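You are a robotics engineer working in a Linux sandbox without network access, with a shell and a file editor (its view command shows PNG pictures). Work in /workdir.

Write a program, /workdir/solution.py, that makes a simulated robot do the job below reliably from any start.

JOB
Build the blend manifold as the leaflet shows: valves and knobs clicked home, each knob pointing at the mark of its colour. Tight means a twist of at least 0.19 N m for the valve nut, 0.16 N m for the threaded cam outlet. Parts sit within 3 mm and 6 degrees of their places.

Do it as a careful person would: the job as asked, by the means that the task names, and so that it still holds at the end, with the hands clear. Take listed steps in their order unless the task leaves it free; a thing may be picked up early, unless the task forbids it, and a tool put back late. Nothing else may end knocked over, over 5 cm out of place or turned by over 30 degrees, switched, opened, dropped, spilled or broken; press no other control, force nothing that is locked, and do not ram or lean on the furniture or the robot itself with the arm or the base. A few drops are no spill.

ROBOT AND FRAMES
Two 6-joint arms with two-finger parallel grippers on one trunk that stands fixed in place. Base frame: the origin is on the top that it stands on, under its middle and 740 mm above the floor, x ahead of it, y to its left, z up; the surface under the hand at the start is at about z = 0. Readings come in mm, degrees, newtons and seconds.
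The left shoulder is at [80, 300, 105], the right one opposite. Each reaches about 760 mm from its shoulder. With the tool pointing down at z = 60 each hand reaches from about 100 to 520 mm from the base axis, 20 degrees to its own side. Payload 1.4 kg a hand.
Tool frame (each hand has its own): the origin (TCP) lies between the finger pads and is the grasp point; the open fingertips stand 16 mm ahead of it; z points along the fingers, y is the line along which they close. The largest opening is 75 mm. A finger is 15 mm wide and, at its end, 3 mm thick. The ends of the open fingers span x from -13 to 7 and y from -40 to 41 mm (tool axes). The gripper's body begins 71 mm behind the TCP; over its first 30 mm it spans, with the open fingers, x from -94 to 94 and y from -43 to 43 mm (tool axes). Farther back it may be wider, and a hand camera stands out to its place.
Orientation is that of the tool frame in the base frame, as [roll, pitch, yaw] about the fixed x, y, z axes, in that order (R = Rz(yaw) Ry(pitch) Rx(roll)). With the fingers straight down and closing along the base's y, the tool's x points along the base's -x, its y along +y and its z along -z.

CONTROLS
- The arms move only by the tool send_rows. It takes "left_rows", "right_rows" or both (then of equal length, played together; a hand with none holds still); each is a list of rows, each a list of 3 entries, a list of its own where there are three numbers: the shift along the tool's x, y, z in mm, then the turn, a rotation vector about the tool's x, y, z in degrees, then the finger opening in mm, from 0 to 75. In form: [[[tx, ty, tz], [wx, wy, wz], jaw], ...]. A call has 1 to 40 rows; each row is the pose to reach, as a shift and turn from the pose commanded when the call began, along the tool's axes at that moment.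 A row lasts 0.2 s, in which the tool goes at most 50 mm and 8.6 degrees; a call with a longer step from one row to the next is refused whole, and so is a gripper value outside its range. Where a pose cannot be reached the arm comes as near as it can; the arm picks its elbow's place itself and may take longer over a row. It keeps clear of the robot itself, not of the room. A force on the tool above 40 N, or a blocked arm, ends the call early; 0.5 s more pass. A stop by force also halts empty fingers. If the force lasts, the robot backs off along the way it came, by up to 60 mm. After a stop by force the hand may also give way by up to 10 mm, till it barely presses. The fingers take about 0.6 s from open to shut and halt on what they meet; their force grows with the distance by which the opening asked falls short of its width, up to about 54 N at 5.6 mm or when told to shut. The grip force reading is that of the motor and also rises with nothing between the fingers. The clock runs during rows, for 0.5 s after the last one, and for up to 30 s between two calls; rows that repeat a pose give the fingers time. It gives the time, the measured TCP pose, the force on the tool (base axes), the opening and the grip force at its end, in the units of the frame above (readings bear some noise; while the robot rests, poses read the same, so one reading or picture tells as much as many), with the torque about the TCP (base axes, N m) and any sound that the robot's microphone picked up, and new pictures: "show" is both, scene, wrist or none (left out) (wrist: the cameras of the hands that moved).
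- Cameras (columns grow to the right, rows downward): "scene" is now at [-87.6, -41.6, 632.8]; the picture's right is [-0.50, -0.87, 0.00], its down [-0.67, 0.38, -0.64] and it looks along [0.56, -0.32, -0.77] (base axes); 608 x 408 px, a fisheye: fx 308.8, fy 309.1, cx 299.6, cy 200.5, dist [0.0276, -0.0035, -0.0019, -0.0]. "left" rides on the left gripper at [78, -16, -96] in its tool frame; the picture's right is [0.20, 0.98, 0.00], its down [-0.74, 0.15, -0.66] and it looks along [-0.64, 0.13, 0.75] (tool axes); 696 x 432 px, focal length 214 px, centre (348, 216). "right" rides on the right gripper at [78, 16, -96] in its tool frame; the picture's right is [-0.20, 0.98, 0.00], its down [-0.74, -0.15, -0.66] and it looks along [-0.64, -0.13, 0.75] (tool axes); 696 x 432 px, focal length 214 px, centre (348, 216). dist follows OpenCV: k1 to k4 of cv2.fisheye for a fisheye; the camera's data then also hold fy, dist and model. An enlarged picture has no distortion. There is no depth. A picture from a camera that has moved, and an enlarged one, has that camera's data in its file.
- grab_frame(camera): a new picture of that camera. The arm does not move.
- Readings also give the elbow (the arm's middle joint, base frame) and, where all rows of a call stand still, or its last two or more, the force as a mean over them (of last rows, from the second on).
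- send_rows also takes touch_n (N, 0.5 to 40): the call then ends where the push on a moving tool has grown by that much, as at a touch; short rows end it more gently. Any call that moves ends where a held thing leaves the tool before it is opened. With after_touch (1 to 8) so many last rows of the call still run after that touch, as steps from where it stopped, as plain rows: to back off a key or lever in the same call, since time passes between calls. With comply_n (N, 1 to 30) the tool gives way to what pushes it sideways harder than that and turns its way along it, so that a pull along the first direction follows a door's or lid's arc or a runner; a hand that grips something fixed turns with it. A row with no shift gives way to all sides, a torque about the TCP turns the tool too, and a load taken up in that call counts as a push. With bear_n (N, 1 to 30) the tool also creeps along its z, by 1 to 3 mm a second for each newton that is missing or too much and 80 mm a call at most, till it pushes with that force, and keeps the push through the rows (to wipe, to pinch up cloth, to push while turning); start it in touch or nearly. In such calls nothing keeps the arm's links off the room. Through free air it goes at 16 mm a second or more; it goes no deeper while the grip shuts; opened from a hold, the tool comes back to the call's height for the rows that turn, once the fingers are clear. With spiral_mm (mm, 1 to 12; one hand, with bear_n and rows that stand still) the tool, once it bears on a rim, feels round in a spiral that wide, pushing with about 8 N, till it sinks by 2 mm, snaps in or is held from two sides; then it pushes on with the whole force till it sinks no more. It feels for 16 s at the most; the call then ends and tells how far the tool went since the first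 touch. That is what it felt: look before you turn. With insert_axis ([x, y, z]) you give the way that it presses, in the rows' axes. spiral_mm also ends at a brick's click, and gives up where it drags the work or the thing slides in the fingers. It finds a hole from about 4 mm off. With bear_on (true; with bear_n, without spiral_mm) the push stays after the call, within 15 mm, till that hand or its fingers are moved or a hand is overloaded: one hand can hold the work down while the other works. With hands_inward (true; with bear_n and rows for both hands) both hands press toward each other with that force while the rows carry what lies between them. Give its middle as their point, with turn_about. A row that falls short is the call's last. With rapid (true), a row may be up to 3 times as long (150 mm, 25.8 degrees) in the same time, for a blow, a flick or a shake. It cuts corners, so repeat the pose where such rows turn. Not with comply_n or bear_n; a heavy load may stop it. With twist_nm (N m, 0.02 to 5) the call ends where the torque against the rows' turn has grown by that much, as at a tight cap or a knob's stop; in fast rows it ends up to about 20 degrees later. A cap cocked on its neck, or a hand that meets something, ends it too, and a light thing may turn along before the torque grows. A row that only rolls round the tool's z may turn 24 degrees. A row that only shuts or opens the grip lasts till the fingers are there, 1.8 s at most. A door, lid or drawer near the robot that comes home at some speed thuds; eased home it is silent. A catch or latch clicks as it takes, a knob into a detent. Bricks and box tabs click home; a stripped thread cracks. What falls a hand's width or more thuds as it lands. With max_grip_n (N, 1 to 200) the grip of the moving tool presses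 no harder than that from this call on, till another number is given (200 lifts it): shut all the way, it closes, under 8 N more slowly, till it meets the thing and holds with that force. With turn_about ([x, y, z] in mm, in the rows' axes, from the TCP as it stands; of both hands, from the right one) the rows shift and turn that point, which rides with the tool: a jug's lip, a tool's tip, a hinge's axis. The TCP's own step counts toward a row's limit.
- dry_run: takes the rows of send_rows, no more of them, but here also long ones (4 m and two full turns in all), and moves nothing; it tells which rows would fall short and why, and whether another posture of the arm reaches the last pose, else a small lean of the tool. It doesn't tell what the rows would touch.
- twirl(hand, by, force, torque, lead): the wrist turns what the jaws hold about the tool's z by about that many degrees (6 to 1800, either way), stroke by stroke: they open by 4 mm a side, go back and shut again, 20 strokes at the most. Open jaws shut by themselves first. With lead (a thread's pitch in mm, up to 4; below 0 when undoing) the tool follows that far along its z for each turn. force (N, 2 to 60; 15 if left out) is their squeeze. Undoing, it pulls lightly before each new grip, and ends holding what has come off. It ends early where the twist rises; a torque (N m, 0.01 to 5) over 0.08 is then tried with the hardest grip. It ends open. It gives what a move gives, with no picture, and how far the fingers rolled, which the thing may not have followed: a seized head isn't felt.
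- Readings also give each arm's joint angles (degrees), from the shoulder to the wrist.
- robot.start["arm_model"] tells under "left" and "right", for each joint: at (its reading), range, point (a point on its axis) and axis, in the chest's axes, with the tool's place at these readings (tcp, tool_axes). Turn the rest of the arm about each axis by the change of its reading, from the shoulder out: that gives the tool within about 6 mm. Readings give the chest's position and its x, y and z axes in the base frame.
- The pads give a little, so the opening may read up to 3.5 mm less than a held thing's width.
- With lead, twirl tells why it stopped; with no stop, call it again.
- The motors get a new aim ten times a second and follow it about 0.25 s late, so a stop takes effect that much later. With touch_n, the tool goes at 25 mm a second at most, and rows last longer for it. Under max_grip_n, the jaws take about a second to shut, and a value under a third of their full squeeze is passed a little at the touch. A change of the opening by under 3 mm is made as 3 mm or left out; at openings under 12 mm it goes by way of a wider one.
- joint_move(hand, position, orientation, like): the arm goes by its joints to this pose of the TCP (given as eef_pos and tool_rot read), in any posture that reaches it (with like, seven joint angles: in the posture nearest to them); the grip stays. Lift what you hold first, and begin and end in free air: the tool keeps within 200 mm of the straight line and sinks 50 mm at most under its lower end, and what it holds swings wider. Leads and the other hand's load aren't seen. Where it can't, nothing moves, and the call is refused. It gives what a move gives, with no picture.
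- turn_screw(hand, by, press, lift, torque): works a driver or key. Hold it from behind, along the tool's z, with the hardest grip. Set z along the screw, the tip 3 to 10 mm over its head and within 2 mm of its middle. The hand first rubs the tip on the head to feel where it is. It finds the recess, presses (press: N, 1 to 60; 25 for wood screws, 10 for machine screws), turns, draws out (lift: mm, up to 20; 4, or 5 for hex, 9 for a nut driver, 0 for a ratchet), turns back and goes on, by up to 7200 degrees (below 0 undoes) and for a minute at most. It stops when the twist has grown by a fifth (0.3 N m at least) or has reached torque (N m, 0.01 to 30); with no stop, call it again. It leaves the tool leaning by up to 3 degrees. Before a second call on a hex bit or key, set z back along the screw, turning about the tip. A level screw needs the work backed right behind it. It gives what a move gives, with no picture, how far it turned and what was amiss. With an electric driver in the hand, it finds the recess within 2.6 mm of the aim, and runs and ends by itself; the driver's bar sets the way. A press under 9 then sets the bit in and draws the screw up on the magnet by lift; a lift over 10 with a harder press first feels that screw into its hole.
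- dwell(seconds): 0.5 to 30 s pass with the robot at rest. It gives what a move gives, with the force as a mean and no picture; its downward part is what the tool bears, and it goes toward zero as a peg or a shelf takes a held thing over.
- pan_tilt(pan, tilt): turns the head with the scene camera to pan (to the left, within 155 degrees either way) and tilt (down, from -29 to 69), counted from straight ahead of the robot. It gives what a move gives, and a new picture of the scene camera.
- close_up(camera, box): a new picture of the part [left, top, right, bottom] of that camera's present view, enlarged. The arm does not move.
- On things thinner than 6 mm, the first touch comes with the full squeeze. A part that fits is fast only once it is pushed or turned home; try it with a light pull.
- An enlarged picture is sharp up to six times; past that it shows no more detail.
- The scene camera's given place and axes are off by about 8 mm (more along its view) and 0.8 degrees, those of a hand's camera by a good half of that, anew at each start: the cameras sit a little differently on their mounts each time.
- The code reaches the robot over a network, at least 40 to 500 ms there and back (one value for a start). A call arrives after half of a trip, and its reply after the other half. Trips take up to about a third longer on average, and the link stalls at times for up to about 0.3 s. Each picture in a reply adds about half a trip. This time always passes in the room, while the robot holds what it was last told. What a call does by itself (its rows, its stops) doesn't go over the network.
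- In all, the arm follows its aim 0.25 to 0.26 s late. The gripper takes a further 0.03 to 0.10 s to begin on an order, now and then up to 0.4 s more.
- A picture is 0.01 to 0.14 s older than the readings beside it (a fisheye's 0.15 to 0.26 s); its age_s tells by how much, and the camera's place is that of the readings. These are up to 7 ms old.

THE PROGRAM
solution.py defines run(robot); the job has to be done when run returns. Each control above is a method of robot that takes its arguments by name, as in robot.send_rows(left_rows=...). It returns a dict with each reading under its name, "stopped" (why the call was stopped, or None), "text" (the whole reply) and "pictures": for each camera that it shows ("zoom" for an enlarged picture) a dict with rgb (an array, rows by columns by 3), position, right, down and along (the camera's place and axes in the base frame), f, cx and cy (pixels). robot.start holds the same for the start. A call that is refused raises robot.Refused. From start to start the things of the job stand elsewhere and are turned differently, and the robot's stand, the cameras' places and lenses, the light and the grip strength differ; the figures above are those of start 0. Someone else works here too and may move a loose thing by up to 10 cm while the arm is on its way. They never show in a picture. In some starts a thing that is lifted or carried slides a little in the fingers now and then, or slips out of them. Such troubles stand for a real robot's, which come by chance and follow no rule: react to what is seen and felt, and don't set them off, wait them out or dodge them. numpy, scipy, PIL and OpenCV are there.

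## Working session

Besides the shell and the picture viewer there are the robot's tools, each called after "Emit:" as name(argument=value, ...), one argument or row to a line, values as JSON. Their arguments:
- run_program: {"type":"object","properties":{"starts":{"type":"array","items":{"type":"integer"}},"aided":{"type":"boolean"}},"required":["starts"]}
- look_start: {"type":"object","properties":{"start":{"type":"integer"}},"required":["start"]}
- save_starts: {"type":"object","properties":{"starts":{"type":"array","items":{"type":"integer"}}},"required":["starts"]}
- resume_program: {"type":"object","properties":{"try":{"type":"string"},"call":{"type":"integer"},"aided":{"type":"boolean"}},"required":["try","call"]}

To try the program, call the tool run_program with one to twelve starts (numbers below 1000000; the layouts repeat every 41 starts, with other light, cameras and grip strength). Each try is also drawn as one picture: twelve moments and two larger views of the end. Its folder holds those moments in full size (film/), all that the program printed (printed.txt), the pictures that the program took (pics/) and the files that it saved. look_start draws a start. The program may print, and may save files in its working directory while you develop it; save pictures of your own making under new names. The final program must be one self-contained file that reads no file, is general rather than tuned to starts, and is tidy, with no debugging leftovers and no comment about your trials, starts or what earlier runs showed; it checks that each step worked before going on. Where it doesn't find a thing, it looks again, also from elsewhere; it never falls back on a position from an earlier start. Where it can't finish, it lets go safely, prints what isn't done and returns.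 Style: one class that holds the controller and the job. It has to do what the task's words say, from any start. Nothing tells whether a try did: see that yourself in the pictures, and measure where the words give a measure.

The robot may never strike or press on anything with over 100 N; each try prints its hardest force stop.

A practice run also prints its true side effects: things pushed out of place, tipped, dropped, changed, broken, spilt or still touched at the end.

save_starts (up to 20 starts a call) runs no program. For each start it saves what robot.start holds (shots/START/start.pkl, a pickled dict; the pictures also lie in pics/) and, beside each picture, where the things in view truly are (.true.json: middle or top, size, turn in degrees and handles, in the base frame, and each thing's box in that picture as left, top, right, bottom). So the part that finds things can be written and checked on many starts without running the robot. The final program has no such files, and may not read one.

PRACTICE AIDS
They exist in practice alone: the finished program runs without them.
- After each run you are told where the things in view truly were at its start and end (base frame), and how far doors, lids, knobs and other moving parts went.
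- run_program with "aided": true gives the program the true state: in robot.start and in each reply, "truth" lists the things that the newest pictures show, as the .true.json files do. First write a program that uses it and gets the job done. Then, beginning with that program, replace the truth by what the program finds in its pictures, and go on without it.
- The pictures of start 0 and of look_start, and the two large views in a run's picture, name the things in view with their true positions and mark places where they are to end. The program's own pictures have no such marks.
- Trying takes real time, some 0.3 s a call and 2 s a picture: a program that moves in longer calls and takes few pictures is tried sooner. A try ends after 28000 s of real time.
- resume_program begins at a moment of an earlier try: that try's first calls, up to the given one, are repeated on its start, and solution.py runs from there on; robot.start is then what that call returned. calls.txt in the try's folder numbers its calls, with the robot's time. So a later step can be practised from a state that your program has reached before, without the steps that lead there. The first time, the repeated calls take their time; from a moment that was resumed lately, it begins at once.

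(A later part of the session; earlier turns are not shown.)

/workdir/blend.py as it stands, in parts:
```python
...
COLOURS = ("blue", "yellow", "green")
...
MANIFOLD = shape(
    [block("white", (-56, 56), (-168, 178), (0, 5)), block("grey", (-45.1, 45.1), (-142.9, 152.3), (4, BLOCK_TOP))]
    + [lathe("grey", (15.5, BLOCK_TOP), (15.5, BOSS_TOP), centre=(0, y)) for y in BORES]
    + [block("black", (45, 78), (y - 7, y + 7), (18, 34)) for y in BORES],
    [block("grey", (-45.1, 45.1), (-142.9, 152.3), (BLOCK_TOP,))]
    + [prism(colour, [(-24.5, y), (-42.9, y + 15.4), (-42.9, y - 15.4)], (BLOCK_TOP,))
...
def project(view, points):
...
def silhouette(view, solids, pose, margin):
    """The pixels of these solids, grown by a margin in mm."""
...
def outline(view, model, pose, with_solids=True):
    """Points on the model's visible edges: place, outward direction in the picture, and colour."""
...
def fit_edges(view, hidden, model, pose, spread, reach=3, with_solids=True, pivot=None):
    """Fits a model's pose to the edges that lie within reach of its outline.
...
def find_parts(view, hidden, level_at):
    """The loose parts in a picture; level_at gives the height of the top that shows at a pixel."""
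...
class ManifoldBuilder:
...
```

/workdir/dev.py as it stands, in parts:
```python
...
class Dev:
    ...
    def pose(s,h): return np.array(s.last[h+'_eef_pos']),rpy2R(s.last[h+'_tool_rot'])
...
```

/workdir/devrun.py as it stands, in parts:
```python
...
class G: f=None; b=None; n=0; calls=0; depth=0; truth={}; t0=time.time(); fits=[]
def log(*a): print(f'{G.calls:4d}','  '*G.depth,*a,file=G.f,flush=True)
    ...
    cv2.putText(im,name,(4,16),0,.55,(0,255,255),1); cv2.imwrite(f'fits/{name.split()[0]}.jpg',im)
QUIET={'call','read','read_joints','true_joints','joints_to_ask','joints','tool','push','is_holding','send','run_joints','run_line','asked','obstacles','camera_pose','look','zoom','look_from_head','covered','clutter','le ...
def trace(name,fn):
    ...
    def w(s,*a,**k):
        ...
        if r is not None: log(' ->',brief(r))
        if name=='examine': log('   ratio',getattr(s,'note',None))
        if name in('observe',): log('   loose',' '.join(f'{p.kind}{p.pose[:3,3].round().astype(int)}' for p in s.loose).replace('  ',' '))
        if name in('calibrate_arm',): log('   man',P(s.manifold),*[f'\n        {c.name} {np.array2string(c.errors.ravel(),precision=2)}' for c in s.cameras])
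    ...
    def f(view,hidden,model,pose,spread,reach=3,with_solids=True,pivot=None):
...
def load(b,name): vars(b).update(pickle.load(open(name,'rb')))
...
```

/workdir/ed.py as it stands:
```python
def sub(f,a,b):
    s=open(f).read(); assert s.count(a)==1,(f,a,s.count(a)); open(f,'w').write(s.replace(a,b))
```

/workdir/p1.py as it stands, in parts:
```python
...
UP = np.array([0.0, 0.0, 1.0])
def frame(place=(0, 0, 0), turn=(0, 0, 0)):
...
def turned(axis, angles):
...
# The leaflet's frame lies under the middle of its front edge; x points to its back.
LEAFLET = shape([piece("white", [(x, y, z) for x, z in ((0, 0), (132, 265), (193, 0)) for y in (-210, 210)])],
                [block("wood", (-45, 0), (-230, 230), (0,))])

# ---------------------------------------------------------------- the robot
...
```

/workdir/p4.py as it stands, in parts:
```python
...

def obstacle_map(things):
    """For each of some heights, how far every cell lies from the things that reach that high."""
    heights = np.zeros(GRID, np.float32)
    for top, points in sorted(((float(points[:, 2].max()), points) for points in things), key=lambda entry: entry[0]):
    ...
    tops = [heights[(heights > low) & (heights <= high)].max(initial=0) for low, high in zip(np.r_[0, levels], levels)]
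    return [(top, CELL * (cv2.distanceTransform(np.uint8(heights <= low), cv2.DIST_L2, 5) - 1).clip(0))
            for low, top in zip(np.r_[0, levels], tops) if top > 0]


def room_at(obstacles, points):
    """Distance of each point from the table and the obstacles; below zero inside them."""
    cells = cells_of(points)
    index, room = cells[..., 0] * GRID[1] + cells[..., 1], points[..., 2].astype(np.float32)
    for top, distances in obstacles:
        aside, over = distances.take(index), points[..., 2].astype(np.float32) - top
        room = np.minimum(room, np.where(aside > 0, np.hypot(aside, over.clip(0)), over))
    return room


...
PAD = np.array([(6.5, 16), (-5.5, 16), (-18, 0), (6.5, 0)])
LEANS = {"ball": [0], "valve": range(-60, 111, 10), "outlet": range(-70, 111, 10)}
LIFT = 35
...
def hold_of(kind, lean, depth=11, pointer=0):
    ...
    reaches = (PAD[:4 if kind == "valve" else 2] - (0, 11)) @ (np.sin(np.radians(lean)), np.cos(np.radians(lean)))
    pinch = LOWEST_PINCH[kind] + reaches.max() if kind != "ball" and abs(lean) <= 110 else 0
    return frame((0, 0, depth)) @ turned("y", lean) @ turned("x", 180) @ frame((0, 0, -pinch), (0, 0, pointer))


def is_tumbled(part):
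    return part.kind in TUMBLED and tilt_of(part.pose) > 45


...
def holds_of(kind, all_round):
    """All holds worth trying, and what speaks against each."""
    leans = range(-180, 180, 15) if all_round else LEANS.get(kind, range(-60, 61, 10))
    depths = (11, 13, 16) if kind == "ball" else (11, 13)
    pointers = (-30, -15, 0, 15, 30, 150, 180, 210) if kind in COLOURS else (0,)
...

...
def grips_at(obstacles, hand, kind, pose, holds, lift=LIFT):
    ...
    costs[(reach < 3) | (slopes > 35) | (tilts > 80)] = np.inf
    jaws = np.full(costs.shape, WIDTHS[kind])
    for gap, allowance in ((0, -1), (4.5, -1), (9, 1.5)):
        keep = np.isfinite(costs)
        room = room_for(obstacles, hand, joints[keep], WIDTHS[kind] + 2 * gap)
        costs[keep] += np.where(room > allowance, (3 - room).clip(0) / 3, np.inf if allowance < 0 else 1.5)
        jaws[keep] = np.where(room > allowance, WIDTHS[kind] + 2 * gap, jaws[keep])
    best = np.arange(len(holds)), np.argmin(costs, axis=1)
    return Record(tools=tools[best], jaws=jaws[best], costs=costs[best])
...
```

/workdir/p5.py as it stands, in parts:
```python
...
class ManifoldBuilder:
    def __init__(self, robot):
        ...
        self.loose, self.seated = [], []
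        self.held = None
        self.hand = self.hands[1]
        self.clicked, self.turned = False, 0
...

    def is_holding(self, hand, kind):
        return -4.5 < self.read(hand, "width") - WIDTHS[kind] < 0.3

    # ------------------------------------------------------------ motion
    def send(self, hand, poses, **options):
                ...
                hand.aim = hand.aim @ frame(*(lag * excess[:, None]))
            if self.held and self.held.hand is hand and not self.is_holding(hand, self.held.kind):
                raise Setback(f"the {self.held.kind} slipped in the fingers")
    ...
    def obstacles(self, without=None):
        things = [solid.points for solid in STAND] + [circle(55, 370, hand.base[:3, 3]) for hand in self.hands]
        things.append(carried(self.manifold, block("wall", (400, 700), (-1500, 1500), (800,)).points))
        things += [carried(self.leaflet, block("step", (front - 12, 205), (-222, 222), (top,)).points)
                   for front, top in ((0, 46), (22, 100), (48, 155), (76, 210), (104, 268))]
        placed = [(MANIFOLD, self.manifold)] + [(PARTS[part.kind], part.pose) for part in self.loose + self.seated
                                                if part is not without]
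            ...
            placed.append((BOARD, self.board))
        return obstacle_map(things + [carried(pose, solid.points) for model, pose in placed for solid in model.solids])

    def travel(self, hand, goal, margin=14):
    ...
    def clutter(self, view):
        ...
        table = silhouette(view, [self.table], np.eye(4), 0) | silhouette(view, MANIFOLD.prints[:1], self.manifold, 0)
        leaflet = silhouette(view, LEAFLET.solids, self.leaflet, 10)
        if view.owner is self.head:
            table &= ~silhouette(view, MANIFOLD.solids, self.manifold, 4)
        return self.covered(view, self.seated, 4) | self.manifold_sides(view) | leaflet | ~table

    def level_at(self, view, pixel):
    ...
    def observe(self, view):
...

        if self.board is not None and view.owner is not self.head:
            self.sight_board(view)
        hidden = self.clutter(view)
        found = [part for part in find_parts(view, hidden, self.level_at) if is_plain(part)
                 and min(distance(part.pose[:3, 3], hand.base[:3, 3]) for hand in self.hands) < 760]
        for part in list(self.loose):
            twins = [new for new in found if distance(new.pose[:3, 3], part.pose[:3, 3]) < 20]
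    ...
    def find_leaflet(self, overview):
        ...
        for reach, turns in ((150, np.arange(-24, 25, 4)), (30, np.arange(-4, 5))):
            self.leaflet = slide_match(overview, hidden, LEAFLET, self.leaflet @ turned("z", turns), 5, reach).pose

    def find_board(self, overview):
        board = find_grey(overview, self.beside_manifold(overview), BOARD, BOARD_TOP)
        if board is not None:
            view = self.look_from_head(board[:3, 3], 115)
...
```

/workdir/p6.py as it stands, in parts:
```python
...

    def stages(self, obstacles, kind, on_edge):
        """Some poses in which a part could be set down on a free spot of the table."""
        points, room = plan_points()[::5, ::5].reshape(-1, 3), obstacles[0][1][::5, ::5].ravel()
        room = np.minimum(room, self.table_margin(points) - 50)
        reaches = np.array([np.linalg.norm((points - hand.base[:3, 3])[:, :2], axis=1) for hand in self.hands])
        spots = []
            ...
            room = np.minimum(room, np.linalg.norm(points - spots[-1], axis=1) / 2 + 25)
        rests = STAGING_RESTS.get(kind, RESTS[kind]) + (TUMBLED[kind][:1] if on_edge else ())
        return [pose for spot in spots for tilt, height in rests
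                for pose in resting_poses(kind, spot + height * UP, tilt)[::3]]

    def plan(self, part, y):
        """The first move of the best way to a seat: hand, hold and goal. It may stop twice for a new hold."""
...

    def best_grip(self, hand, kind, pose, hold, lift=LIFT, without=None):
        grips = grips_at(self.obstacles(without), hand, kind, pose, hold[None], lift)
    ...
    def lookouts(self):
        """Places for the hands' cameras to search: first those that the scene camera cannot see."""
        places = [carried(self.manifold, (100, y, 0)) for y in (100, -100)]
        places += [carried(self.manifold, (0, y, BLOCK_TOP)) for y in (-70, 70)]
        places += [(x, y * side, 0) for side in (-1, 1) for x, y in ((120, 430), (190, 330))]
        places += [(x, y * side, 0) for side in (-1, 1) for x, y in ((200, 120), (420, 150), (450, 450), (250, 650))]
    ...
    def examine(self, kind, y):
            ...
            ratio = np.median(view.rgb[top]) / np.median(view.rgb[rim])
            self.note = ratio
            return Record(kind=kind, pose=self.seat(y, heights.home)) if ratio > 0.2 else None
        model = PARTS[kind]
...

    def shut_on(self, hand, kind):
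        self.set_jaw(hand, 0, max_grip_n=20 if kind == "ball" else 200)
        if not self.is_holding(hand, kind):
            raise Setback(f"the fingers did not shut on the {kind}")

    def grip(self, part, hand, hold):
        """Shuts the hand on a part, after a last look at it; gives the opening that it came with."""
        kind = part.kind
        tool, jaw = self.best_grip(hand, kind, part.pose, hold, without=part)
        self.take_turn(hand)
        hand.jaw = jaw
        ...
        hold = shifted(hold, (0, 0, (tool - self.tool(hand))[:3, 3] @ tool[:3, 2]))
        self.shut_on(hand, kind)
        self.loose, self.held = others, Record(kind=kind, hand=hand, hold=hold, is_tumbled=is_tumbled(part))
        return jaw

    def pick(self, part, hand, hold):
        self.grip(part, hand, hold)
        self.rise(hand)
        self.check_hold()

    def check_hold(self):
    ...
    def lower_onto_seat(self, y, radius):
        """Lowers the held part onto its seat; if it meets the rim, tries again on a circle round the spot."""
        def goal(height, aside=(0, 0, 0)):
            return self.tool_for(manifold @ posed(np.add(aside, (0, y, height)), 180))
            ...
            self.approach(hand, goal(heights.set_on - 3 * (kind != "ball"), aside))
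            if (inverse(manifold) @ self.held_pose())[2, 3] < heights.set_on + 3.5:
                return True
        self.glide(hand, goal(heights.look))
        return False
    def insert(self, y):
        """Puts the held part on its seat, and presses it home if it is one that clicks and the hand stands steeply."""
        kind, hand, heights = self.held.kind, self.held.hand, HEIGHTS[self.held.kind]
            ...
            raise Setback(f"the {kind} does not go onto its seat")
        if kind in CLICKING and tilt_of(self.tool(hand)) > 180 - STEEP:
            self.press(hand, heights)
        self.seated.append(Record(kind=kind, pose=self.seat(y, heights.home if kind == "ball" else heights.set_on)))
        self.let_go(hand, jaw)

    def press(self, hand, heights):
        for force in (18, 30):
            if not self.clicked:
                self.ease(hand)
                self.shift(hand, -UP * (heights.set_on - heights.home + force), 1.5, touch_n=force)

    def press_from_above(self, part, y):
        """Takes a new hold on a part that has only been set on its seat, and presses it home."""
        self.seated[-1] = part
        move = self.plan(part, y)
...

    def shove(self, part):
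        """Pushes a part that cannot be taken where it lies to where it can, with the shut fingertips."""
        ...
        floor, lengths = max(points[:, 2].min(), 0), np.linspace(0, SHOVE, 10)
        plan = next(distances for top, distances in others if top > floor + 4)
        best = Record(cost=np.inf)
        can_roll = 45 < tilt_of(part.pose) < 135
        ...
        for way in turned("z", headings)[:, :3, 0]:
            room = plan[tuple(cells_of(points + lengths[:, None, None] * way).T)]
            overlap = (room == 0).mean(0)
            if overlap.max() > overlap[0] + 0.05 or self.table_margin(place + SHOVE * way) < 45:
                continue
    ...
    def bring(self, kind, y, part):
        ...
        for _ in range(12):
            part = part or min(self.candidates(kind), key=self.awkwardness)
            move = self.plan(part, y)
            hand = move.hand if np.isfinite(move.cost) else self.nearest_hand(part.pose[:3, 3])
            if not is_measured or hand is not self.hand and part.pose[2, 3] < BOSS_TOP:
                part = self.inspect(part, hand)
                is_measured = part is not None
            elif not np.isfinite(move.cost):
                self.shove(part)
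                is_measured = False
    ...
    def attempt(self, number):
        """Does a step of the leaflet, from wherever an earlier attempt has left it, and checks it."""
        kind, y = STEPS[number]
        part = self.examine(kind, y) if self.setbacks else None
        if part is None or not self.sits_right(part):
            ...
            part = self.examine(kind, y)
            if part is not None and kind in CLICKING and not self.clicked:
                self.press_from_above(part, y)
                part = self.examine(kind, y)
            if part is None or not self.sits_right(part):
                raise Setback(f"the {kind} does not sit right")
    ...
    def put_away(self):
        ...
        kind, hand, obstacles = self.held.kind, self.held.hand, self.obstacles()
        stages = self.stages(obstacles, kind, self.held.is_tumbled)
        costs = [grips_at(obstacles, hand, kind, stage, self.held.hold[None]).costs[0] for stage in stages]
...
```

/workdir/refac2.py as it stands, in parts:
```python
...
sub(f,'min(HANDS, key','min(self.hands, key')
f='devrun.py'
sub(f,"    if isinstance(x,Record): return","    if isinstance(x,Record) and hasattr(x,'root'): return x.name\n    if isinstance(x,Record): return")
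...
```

View /workdir/m1.png

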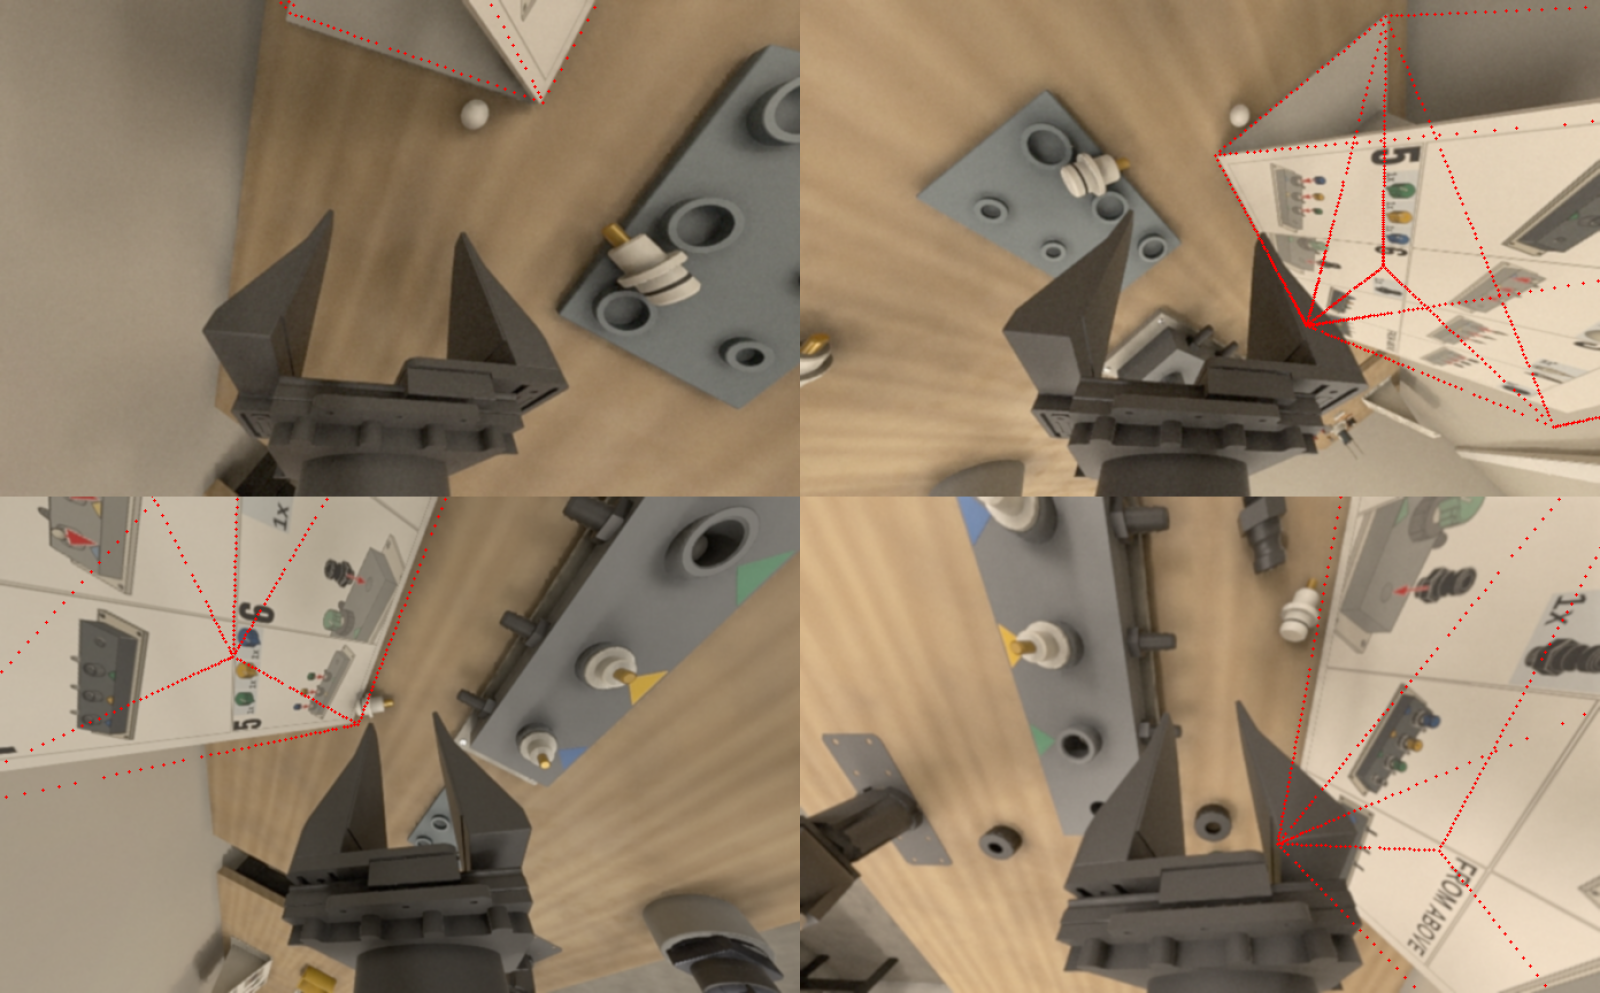

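```bash
cd /workdir && cat > t44.py <<'EOF'
from vw import *
from vt import tile
import t13
ims=[]
SL=float(__import__('sys').argv[1])
FACE=shape([piece('white',[(x,y,z) for x,z in ((0,0),(265*np.tan(np.radians(SL)),265)) for y in (-210,210)])])
for n in (1,2,3,4,9,15):
    r=Run(f'040_start{n}'); b=r.builder(100); c=min(r.pics); b,h,v=r.view(c,b)
    hid=v.hidden|silhouette(v,MANIFOLD.solids,b.manifold,5); f=Record(pose=b.leaflet)
    for _ in range(2): f=fit_edges(v,hid,FACE,f.pose,(10,10,.1,.1,3,3),8)
    print(n,c,f'{f.support:.2f}',f.hits,offset(inverse(b.leaflet)@f.pose),offset(inverse(b.manifold)@f.pose))
    im=(np.clip((v.rgb/255.)**.7,0,1)*255).astype(np.uint8)[:,:,::-1].copy()
    for u in project(v,carried(f.pose,outline(v,FACE,f.pose)[0])): cv2.circle(im,tuple(int(np.clip(x,-9999,9999)) for x in u),1,(0,0,255),-1)
    ims.append(im)
tile(ims[:6],cols=3,width=1800)
EOF
python t44.py 26.5 2>&1 | tail -8
```

```text
1 4 0.78 94 [ 8.32  1.07  0.01 -0.1   2.38 -0.57] [176.28   9.76   0.01  -0.06   2.38  -2.57]
2 4 0.80 96 [ 7.91 -5.46  0.01  0.11  2.38  1.19] [188.41  18.89   0.01   0.06   2.38   3.19]
3 4 0.78 94 [ 9.15 -3.09  0.01  0.07  2.73 -1.45] [174.42  44.32   0.01   0.02   2.73   0.55]
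4 4 0.80 96 [ 7.63 -0.73  0.02 -0.17  2.09  0.31] [202.45  65.32   0.02  -0.09   2.1   -3.69]
9 4 0.80 96 [ 7.56 -0.47  0.01 -0.11  2.43 -0.07] [206.77  13.69   0.01  -0.07   2.43  -2.07]
15 4 0.49 59 [ 4.85  1.26 -0.   -0.39 -0.29  0.31] [169.87 -53.12  -0.    -0.37  -0.31   6.31]
```

View /workdir/m1.png

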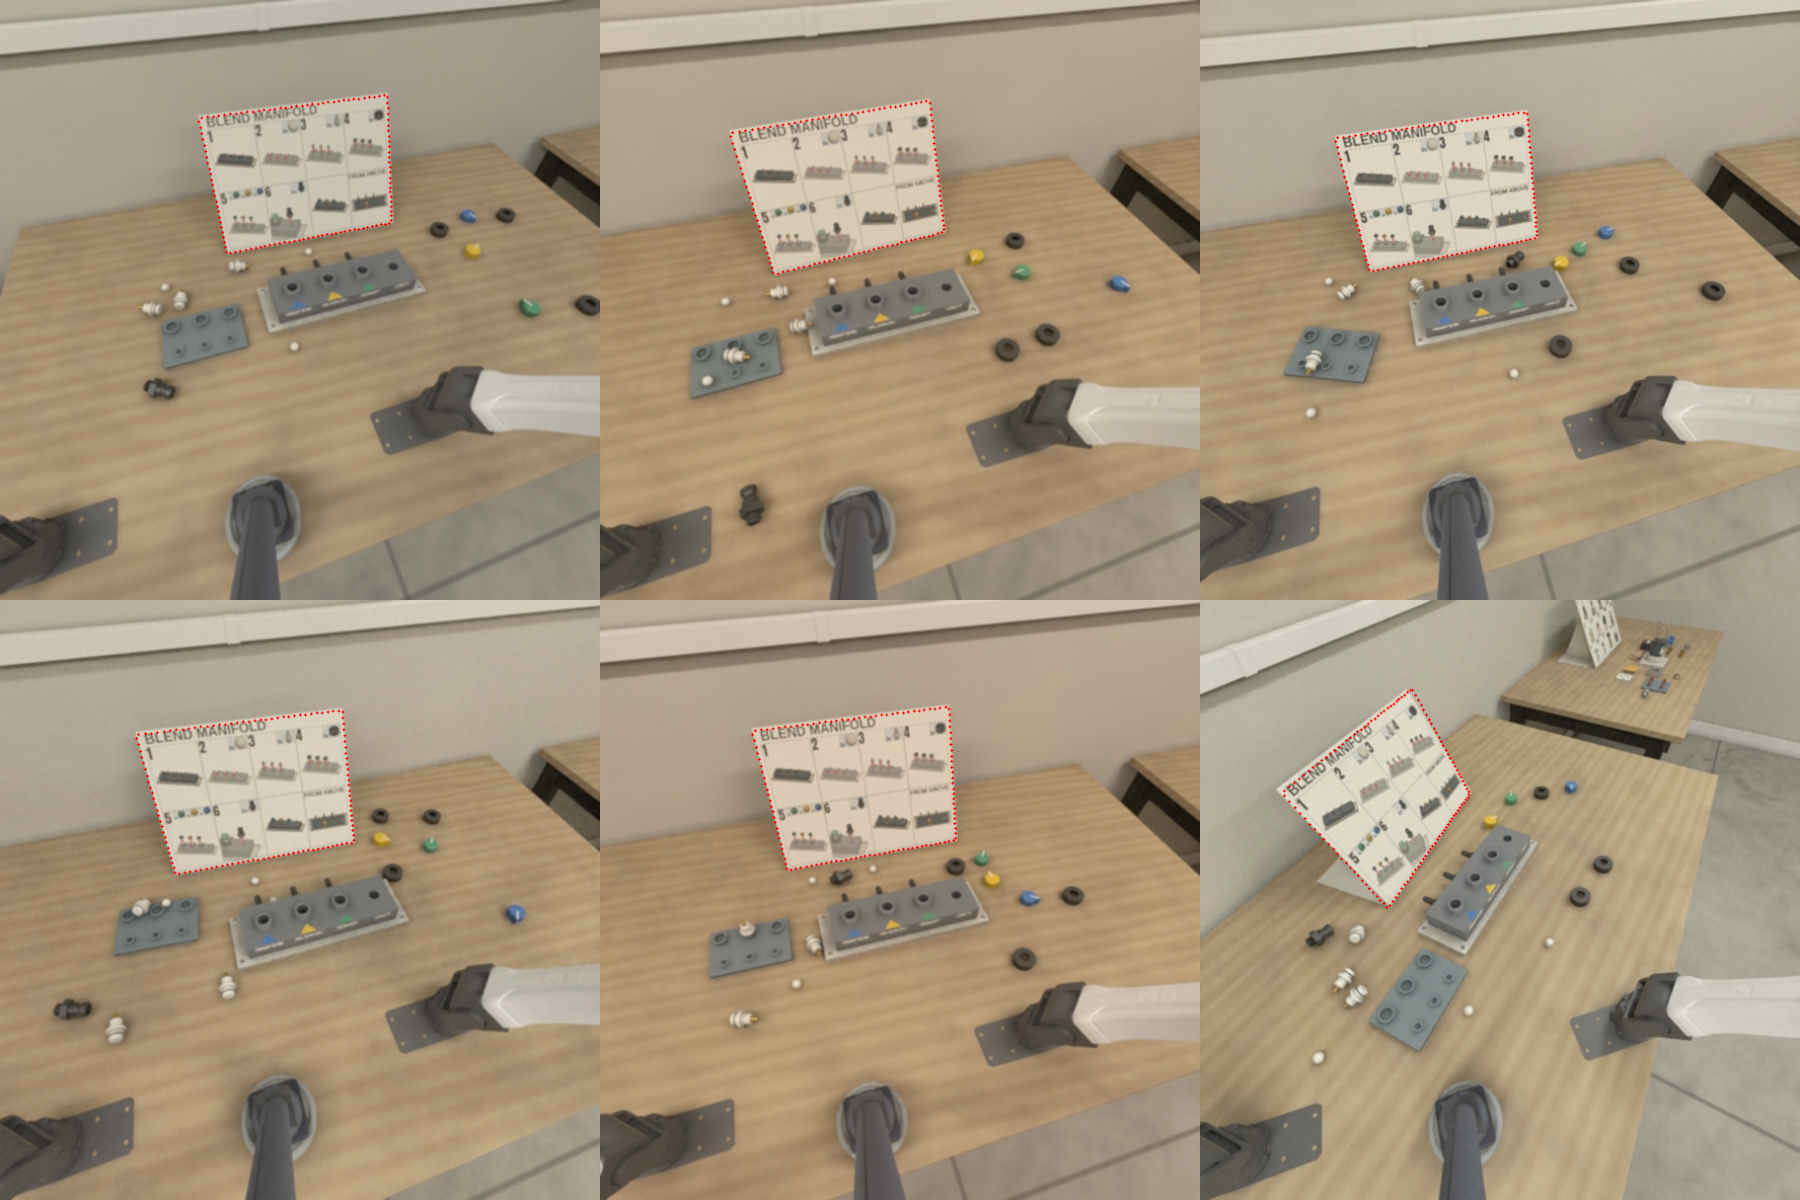

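```bash
cd /workdir && cat > t44.py <<'EOF'
from vw import *
from vt import tile
V=[]
for n in (1,2,3,4,9,15):
    r=Run(f'040_start{n}'); b=r.builder(100); c=min(r.pics); b,h,v=r.view(c,b); V.append((n,b,v))
for foot,top in ((0,(148,257)),(0,(153,265)),(4,(150,263)),(6,(148,263)),(4,(146,265))):
  FACE=shape([piece('white',[(x,y,z) for x,z in ((0,foot),top) for y in (-210,210)])]); print(foot,top)
  for n,b,v in V:
    hid=v.hidden|silhouette(v,MANIFOLD.solids,b.manifold,5); f=Record(pose=b.leaflet)
    for _ in range(3): f=fit_edges(v,hid,FACE,f.pose,(10,10,.01,.01,.01,3),8)
    g=fit_edges(v,hid,FACE,f.pose,(10,10,5,.01,3,3),3)
    print('  ',n,f'{f.support:.2f} {g.support:.2f}',offset(inverse(b.leaflet)@f.pose)[[0,1,5]].round(1),offset(inverse(f.pose)@g.pose)[[0,2,4]].round(1),end='')
  print()
EOF
python t44.py 2>&1 | tail -12
```

```text
0 (148, 257)
   1 0.71 0.72 [ 8.2  1.2 -0.5] [-4.   4.1  0.3]   2 0.81 0.76 [ 7.7 -5.3  0.9] [-2.7  2.9  0.1]   3 0.78 0.77 [ 8.9 -3.  -1.6] [-2.   2.4  0.2]   4 0.61 0.78 [7.6 0.7 0.4] [-3.4  3.5 -0.1]   9 0.74 0.73 [ 7.5 -0.   0. ] [-3.4  3.5  0.2]   15 0.79 0.81 [ 4.7 -4.7  0.4] [-0.   0.4 -0.2]
0 (153, 265)
   1 0.68 0.71 [ 7.1  1.8 -1. ] [-2.8  4.   0.2]   2 0.71 0.71 [ 6.9 -4.9  0.7] [-1.9  2.9  0. ]   3 0.71 0.71 [ 8.7 -2.9 -1.6] [-1.8  2.3  0.1]   4 0.50 0.71 [7.5 0.7 0.4] [-3.6  4.   0. ]   9 0.65 0.71 [ 7.4 -0.   0. ] [-3.2  3.3  0.1]   15 0.70 0.99 [ 4.7 -4.7  0.3] [ 3.4 -5.9 -0.4]
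4 (150, 263)
   1 0.95 1.00 [ 4.6  1.2 -0.4] [-2.5  2.9  0.7]   2 0.88 1.00 [ 4.5 -5.7  1.2] [-3.4  3.5  1.3]   3 0.95 0.97 [ 6.3 -3.3 -1.3] [-2.6  2.3  1.1]   4 0.80 1.00 [ 4.  -0.5  0.4] [-3.   3.6  0.9]   9 0.96 1.00 [ 3.9 -0.6  0.1] [-2.7  2.9  0.9]   15 0.97 0.99 [ 2.9 -2.8  0.6] [-1.8  2.5  0.2]
6 (148, 263)
   1 0.71 0.72 [ 2.9  1.2 -0.2] [ 0.6 -1.1  0.5]   2 0.71 0.73 [ 2.7 -5.7  1.4] [ 1.4 -2.1  0.4]   3 0.62 0.75 [ 3.8 -3.5 -1.4] [ 2.2 -2.6  0.5]   4 0.71 0.74 [ 2.3 -0.7  0.5] [ 0.8 -1.3  0.3]   9 0.71 0.72 [ 2.  -0.6  0.3] [ 1.2 -1.7  0.5]   15 0.70 0.99 [ 1.5 -1.3  0.8] [-3.4  5.7  0.4]
4 (146, 265)
   1 0.97 1.00 [ 5.   1.1 -0.3] [-3.2  3.3  1.6]   2 0.93 0.99 [ 5.  -5.8  1.4] [-4.4  3.9  2.2]   3 0.96 0.97 [ 6.7 -3.4 -1.2] [-3.5  2.8  2. ]   4 0.83 0.98 [ 4.2 -0.6  0.5] [-3.5  3.9  1.9]   9 0.98 1.00 [ 4.6 -0.9  0.4] [-3.8  3.3  1.9]   15 0.83 1.00 [ 2.9 -1.2  0.7] [-2.4  3.6  0.3]
```

```bash
cd /workdir && mkdir -p bak6 && cp p[0-9].py bak6/ && cat > e1.py <<'EOF'
from ed import sub
sub('p1.py','''LEAFLET = shape([piece("white", [(x, y, z) for x, z in ((0, 0), (132, 265), (193, 0)) for y in (-210, 210)])],
                [block("wood", (-45, 0), (-230, 230), (0,))])
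''','''LEAFLET_SIDE = ((0, 4), (150, 263), (158, 263), (193, 0), (0, 0))
LEAFLET = shape([piece("white", [(x, y, z) for x, z in LEAFLET_SIDE for y in (-210, 210)])],
                [block("wood", (-45, 0), (-230, 230), (0,))])
LEAFLET_FACE = shape([piece("white", LEAFLET.points[:4])])
WALL = block("wall", (400, 700), (-1500, 1500), (0, 800))
''')
sub('p4.py','''def obstacle_map(things):
    """For each of some heights, how far every cell lies from the things that reach that high."""
''','''def obstacle_map(things, walls):
    """The faces of the walls and, for some heights, how far every cell lies from the things that reach that high."""
''')
sub('p4.py','''    return [(top, CELL * (cv2.distanceTransform(np.uint8(heights <= low), cv2.DIST_L2, 5) - 1).clip(0))
            for low, top in zip(np.r_[0, levels], tops) if top > 0]


def room_at(obstacles, points):
    """Distance of each point from the table and the obstacles; below zero inside them."""
    cells = cells_of(points)
    index, room = cells[..., 0] * GRID[1] + cells[..., 1], points[..., 2].astype(np.float32)
    for top, distances in obstacles:
        aside, over = distances.take(index), points[..., 2].astype(np.float32) - top
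        room = np.minimum(room, np.where(aside > 0, np.hypot(aside, over.clip(0)), over))
    return room
''','''    return Record(walls=[np.unique(ConvexHull(points).equations.round(4), axis=0).astype(np.float32) for points in walls],
                  layers=[(top, CELL * (cv2.distanceTransform(np.uint8(heights <= low), cv2.DIST_L2, 5) - 1).clip(0))
                          for low, top in zip(np.r_[0, levels], tops) if top > 0])


def room_aside(obstacles, points):
    """Distance of each point from the obstacles; below zero inside them."""
    cells, flat = cells_of(points).reshape(-1, 2), points.reshape(-1, 3).astype(np.float32)
    index, heights = cells[:, 0] * GRID[1] + cells[:, 1], flat[:, 2].copy()
    room = np.min([(faces[:, :3] @ flat.T + faces[:, 3:]).max(0) for faces in obstacles.walls], axis=0) - 1.5
    for top, distances in obstacles.layers:
        aside, over = distances.take(index), heights - top
        room = np.minimum(room, np.where(aside > 0, np.hypot(aside, over.clip(0)), over))
    return room.reshape(points.shape[:-1])


def room_at(obstacles, points):
    """Distance of each point from the obstacles and the table."""
    return np.minimum(room_aside(obstacles, points), points[..., 2])
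''')
sub('p4.py','''LEANS = {''','''# Parts that can be moved by their flange: its width and its place on the axis.
FLANGES = {"valve": (28, -6.6), "outlet": (30.4, -7.3)}
LEANS = {''')
sub('p4.py','''    pinch = LOWEST_PINCH[kind] + reaches.max() if kind != "ball" and abs(lean) <= 110 else 0
''','''    pinch = LOWEST_PINCH[kind] + reaches.max() if kind != "ball" and abs(lean) <= 110 else FLANGES.get(kind, (0, 0))[1]
''')
sub('p4.py','''def is_tumbled(part):''','''def width_of(kind, holds):
    """How wide a part is between the fingers; a hold from its foot's side takes it by the flange."""
    return np.where(tilt_of(holds) < 61, FLANGES[kind][0] if kind in FLANGES else WIDTHS[kind], WIDTHS[kind])


def is_tumbled(part):''')
sub('p4.py','''    leans = range(-180, 180, 15) if all_round else LEANS.get(kind, range(-60, 61, 10))
''','''    leans = LEANS.get(kind, range(-60, 61, 10))
    if all_round and kind != "ball":
        leans = [*leans, *range(-165, -125, 15), *range(130, 181, 15)] if kind in FLANGES else range(-180, 180, 15)
''')
sub('p4.py','''    jaws = np.full(costs.shape, WIDTHS[kind])
    for gap, allowance in ((0, -1), (4.5, -1), (9, 1.5)):
        keep = np.isfinite(costs)
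        room = room_for(obstacles, hand, joints[keep], WIDTHS[kind] + 2 * gap)
        costs[keep] += np.where(room > allowance, (3 - room).clip(0) / 3, np.inf if allowance < 0 else 1.5)
        jaws[keep] = np.where(room > allowance, WIDTHS[kind] + 2 * gap, jaws[keep])
''','''    widths, jaws = width_of(kind, holds), np.zeros(costs.shape)
    for width in set(widths):
        for gap, allowance in ((0, -1), (4.5, -1), (9, 1.5)):
            keep = np.isfinite(costs) & (widths == width)[:, None]
            room = room_for(obstacles, hand, joints[keep], width + 2 * gap)
            costs[keep] += np.where(room > allowance, (3 - room).clip(0) / 3, np.inf if allowance < 0 else 1.5)
            jaws[keep] = np.where(room > allowance, width + 2 * gap, jaws[keep])
''')
sub('p5.py','''        things.append(carried(self.manifold, block("wall", (400, 700), (-1500, 1500), (800,)).points))
        things += [carried(self.leaflet, block("step", (front - 12, 205), (-222, 222), (top,)).points)
                   for front, top in ((0, 46), (22, 100), (48, 155), (76, 210), (104, 268))]
''','')
sub('p5.py','''        return obstacle_map(things + [carried(pose, solid.points) for model, pose in placed for solid in model.solids])
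''','''        things += [carried(pose, solid.points) for model, pose in placed for solid in model.solids]
        return obstacle_map(things, [carried(self.leaflet, LEAFLET.points), carried(self.manifold, WALL.points)])
''')
sub('p5.py','''    def is_holding(self, hand, kind):
        return -4.5 < self.read(hand, "width") - WIDTHS[kind] < 0.3
''','''    def is_shut_on(self, hand, width):
        return -4.5 < self.read(hand, "width") - width < 0.3
''')
sub('p5.py','not self.is_holding(hand, self.held.kind)','not self.is_shut_on(hand, self.held.width)')
sub('p5.py','''        leaflet = silhouette(view, LEAFLET.solids, self.leaflet, 10)
        if view.owner is self.head:
            table &= ~silhouette(view, MANIFOLD.solids, self.manifold, 4)
        return self.covered(view, self.seated, 4) | self.manifold_sides(view) | leaflet | ~table
''','''        table &= ~silhouette(view, LEAFLET.solids, self.leaflet, 4)
        table &= ~silhouette(view, MANIFOLD.solids if view.owner is self.head else MANIFOLD.prints[4:], self.manifold, 4)
        return self.covered(view, self.seated, 4) | self.manifold_sides(view) | ~table
''')
sub('p5.py','''        found = [part for part in find_parts(view, hidden, self.level_at) if is_plain(part)
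                 and min(distance(part.pose[:3, 3], hand.base[:3, 3]) for hand in self.hands) < 760]
''','''        found = [part for part in find_parts(view, hidden, self.level_at) if is_plain(part) and is_likely(part)]
''')
sub('p5.py','''        if self.board is not None and view.owner is not self.head:
            self.sight_board(view)
''','''        def is_likely(part):
            is_in_reach = min(distance(part.pose[:3, 3], hand.base[:3, 3]) for hand in self.hands) < 760
            return is_in_reach and (part.pose[2, 3] < BLOCK_TOP or part.kind == self.kind)

        if self.board is not None and view.owner is not self.head:
            self.sight_board(view)
''')
sub('p5.py','        self.held = None\n        self.hand =','        self.held = self.kind = None\n        self.hand =')
sub('p5.py','''self.leaflet @ turned("z", turns), 5, reach).pose
''','''self.leaflet @ turned("z", turns), 5, reach).pose
        hidden = overview.hidden | silhouette(overview, MANIFOLD.solids, self.manifold, 5)
        for _ in range(3):
            self.leaflet = fit_edges(overview, hidden, LEAFLET_FACE, self.leaflet, (10, 10, 0.01, 0.01, 0.01, 3), 8).pose
''')
# p6
sub('p6.py','''    def stages(self, obstacles, kind, on_edge):
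        """Some poses in which a part could be set down on a free spot of the table."""
        points, room = plan_points()[::5, ::5].reshape(-1, 3), obstacles[0][1][::5, ::5].ravel()
        room = np.minimum(room, self.table_margin(points) - 50)
''','''    def stages(self, obstacles, kind, all_round):
        """Some poses in which a part could be set down on a free spot of the table."""
        points = plan_points()[::5, ::5].reshape(-1, 3)
        room = np.minimum(room_aside(obstacles, points), self.table_margin(points) - 50)
''')
sub('p6.py','''        rests = STAGING_RESTS.get(kind, RESTS[kind]) + (TUMBLED[kind][:1] if on_edge else ())
''','''        rests = RESTS[kind] + TUMBLED.get(kind, ())[:1] if all_round else STAGING_RESTS.get(kind, RESTS[kind])
''')
s=open('p6.py').read(); a=s.index('    def plan(self, part, y):'); b=s.index('    def best_grip(')
open('p6.py','w').write(s[:a]+'''    def plan(self, part, y, all_round=False):
        """The first move of the best way to a seat: hand, hold and goal. The way may have stops for new holds."""
        def costs_at(pose, lift=LIFT):
            return np.concatenate([grips_at(obstacles, hand, kind, pose, holds, lift).costs for hand in self.hands])

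        kind, obstacles, all_round = part.kind, self.obstacles(without=part), all_round or is_tumbled(part)
        holds, drawbacks = holds_of(kind, all_round)
        drawbacks = np.tile(drawbacks, 2) + self.doubt(2 * len(holds))
        heights, switching = HEIGHTS[kind], np.repeat([hand is not self.hand for hand in self.hands], len(holds))
        first = costs_at(part.pose) + drawbacks + switching
        last = 2 * costs_at(self.seat(y, heights.low), heights.look - heights.low)
        last[np.tile(tilt_of(holds) < 180 - STEEP, 2) & (kind in CLICKING)] = np.inf
        if not np.isfinite(last.min()):
            raise Setback(f"there is no room to fit the {kind}")
        routes = [(first + last, None)]
        if first.min() + last.min() + STOP_COST < routes[0][0].min():
            stages = self.stages(obstacles, kind, all_round)
            middle = np.array([costs_at(stage) for stage in stages])
            onward = (middle + drawbacks + last).min(1) + STOP_COST
            for _ in range(2):
                onward = np.minimum(onward, (middle + drawbacks + (middle + onward[:, None]).min(0)).min(1) + STOP_COST)
            routes += [(first + costs + rest + distance(stage[:3, 3], part.pose[:3, 3]) / 400, stage)
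                       for stage, costs, rest in zip(stages, middle, onward)]
        costs, stage = min(routes, key=lambda route: route[0].min())
        best = np.argmin(costs)
        if not np.isfinite(costs[best]):
            return None if all_round else self.plan(part, y, True)
        return Record(hand=self.hands[best // len(holds)], hold=holds[best % len(holds)], stage=stage, cost=costs[best])

'''+s[b:])
sub('p6.py','            self.note = ratio\n','')
sub('p6.py','''    def shut_on(self, hand, kind):
        self.set_jaw(hand, 0, max_grip_n=20 if kind == "ball" else 200)
        if not self.is_holding(hand, kind):
''','''    def shut_on(self, hand, kind, width):
        self.set_jaw(hand, 0, max_grip_n=20 if kind == "ball" else 200)
        if not self.is_shut_on(hand, width):
''')
sub('p6.py','''    def grip(self, part, hand, hold):
        """Shuts the hand on a part, after a last look at it; gives the opening that it came with."""
        kind = part.kind
        tool, jaw = self.best_grip(hand, kind, part.pose, hold, without=part)
''','''    def pick(self, part, hand, hold):
        """Shuts the hand on a part, after a last look at it, and lifts it."""
        kind, width = part.kind, width_of(part.kind, hold)
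        tool, jaw = self.best_grip(hand, kind, part.pose, hold, without=part)
''')
sub('p6.py','''        self.shut_on(hand, kind)
        self.loose, self.held = others, Record(kind=kind, hand=hand, hold=hold, is_tumbled=is_tumbled(part))
        return jaw

    def pick(self, part, hand, hold):
        self.grip(part, hand, hold)
        self.rise(hand)
''','''        self.shut_on(hand, kind, width)
        self.loose, self.held = others, Record(kind=kind, hand=hand, hold=hold, width=width)
        self.rise(hand)
''')
sub('p6.py','''        """Lowers the held part onto its seat; if it meets the rim, tries again on a circle round the spot."""
''','''        """Lowers the held part onto its seat, till it clicks if it is one that does.

        If it meets the rim, it is tried again on a circle round the spot.
        """
''')
sub('p6.py','''            if (inverse(manifold) @ self.held_pose())[2, 3] < heights.set_on + 3.5:
                return True
''','''            is_down = (inverse(manifold) @ self.held_pose())[2, 3] < heights.set_on + 3.5
            if is_down and (kind not in CLICKING or self.press(hand, heights)):
                return True
''')
sub('p6.py','''"""Puts the held part on its seat, and presses it home if it is one that clicks and the hand stands steeply."""''','"""Carries the held part to its seat, fits it and lets go."""')
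sub('p6.py','''        if kind in CLICKING and tilt_of(self.tool(hand)) > 180 - STEEP:
            self.press(hand, heights)
''','')
s=open('p6.py').read(); a=s.index('    def press(self, hand, heights):'); b=s.index('    def shove(')
open('p6.py','w').write(s[:a]+'''    def press(self, hand, heights):
        """Presses the held part down, harder if need be; tells whether it clicked."""
        for force in (18, 30):
            if not self.clicked:
                self.shift(hand, -UP * (heights.set_on - heights.home + force), 1.5, touch_n=force)
                self.ease(hand)
        return self.clicked

'''+s[b:])
sub('p6.py','''        plan = next(distances for top, distances in others if top > floor + 4)
''','')
sub('p6.py','''            room = plan[tuple(cells_of(points + lengths[:, None, None] * way).T)]
            overlap = (room == 0).mean(0)
''','''            room = room_aside(others, points[:, None] + lengths[:, None] * way + 2 * UP)
            overlap = (room < 0).mean(0)
''')
sub('p6.py','''            hand = move.hand if np.isfinite(move.cost) else self.nearest_hand(part.pose[:3, 3])
''','''            hand = move.hand if move else self.nearest_hand(part.pose[:3, 3])
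''')
sub('p6.py','            elif not np.isfinite(move.cost):\n','            elif move is None:\n')
sub('p6.py','''part = part or min(self.candidates(kind), key=self.awkwardness)''','''part = part or min(self.candidates(kind), key=lambda part: (part.pose[2, 3] < BLOCK_TOP, self.awkwardness(part)))''')
sub('p6.py','''            if not self.is_holding(hand, kind):
                raise Setback(f"the fingers slid''','''            if not self.is_shut_on(hand, WIDTHS[kind]):
                raise Setback(f"the fingers slid''')
sub('p6.py','''            self.shut_on(hand, kind)
            start''','''            self.shut_on(hand, kind, WIDTHS[kind])
            start''')
sub('p6.py','''            if part is not None and kind in CLICKING and not self.clicked:
                self.press_from_above(part, y)
                part = self.examine(kind, y)
''','')
sub('p6.py','''        kind, y = STEPS[number]
''','''        self.kind, y = kind, _ = STEPS[number]
''')
sub('p6.py','self.stages(obstacles, kind, self.held.is_tumbled)','self.stages(obstacles, kind, tilt_of(self.held.hold) < 115)')
sub('p6.py','self.is_holding(hand, self.held.kind)','self.is_shut_on(hand, self.held.width)')
sub('p6.py','''        places = [carried(self.manifold, (100, y, 0)) for y in (100, -100)]
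''','''        places = [carried(self.manifold, (100, y, 0)) for y in (100, -100)]
        places += [carried(self.leaflet, (-15, y, 0)) for y in (-210, -70, 70, 210)]
''')
sub('devrun.py',"        if name=='examine': log('   ratio',getattr(s,'note',None))\n","")
sub('devrun.py',"'is_holding'","'is_shut_on'")
EOF
python e1.py && sh build.sh && python -c "import blend"
```

```text
(no output)
```

```bash
cd /workdir && cat > t22.py <<'EOF'
import os; os.environ["OPENBLAS_NUM_THREADS"]="1"
import sys,time,pickle,glob,copy
from t13 import truth
from devrun import *
S=pickle.load(open(glob.glob('runs/040_start2/state_0_*.pkl')[0],'rb'))
K={'check ball':'ball','metering valve':'valve','valve nut':'nut','threaded cam outlet':'outlet','blue knob':'blue','yellow knob':'yellow','green knob':'green'}
def fake(n):
    b=ManifoldBuilder.__new__(ManifoldBuilder); vars(b).update(S); b.loose=[]; b.seated=[]; b.board=None; b.random=np.random.default_rng(n); b.kind=None
    for t in truth(n):
        c=t['centre']
        if t['name']=='leaflet': b.leaflet=posed((*c[:2],0),t['yaw']+90)@frame((-96.5,0,0)); b.manifold=b.leaflet@frame((-185,0,0))
        elif 'board' in t['name']: b.board=posed((*c[:2],0),t['yaw']+90)
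        elif t['name'] in K:
            k=K[t['name']]; b.loose.append(Record(kind=k,pose=posed(c,t['yaw']-90 if k in COLOURS else t['yaw'],0 if k=='ball' else t['tilt']),seen=1))
    b.table=prism('wood',carried(b.manifold,[(x,y,0) for x in(-420,400) for y in(-750,750)])[:,:2],(0,))
    return b
def route(b,p,y):
    s=f'{p.kind[:3]}{tilt_of(p.pose):.0f}:'
    for i in range(5):
        try: m=b.plan(p,y)
        except Setback: return s+'NOSEAT'
        if m is None: return s+'NONE'+str(p.pose[:2,3].round())
        lean=np.degrees(np.arctan2(-m.hold[0,2],-m.hold[2,2]))
        s+=f'{m.hand.name[0].upper()}{lean:.0f}'+(f'({m.cost:.0f})' if i==0 else '')
        if m.stage is None: break
        p.pose=m.stage; s+=f'>{tilt_of(p.pose):.0f}>'
    return s
if __name__=='__main__':
  for n in map(int,sys.argv[1:]):
    b=fake(n); o=[]; t0=time.time()
    for kind,y in STEPS:
        c=[p for p in b.loose if p.kind==kind]
        if c:
            p=min(c,key=b.awkwardness); s=route(b,p,y)
            b.loose=[q for q in b.loose if q is not p]
            if s.count('>')>(2 if kind in FLANGES else 0) or 'NO' in s: o.append(s)
        part=Record(kind=kind,pose=b.seat(y,HEIGHTS[kind].home)); b.seated.append(part)
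    print(n,f'{time.time()-t0:.0f}s',*filter(None,o),flush=True)
EOF
(python t22.py 0 2 3 4 6 7 8 9 10 11 12 13 14 15 > a.txt 2>&1 &) ; python t22.py 16 17 18 19 20 21 22 23 24 25 26 27 28 29 > b.txt 2>&1; sleep 20; cat a.txt b.txt
```

```text
0 11s
2 10s
3 12s
4 10s bal0:NONE[374. -72.]
6 12s blu0:R10(9)>0>R20
7 12s gre0:R-10(10)>0>R10
8 8s
9 11s gre0:R-0(8)>0>R10
10 11s gre0:R-10(14)>0>R10
11 12s yel0:R10(9)>0>R10
12 11s bal0:NONE[ 380. -119.]
13 11s bal0:NONE[ 399. -164.]
14 12s
15 15s val110:L130(16)>110>L90>72>R-30 yel0:NONE[ 613. -216.] gre0:NONE[ 690. -294.]
16 12s bal0:L-0(7)>0>R-0 yel0:R10(9)>0>R10 gre0:NONE[ 349. -373.]
17 12s gre0:R-10(9)>0>R10
18 9s val110:NONE[382. -59.]
19 10s blu0:R-0(9)>0>R20 out96:NONE[434. 125.]
20 11s nut0:NONE[ 384. -138.]
21 10s
22 10s
23 11s
24 12s blu0:NONE[ 719. -342.] gre0:R40(16)>0>R20
25 12s blu0:R10(9)>0>R10
26 11s
27 13s blu0:R20(10)>0>R10 yel0:R10(9)>0>R10
28 9s
29 13s val110:L-135(16)>110>L90>72>R-30
```

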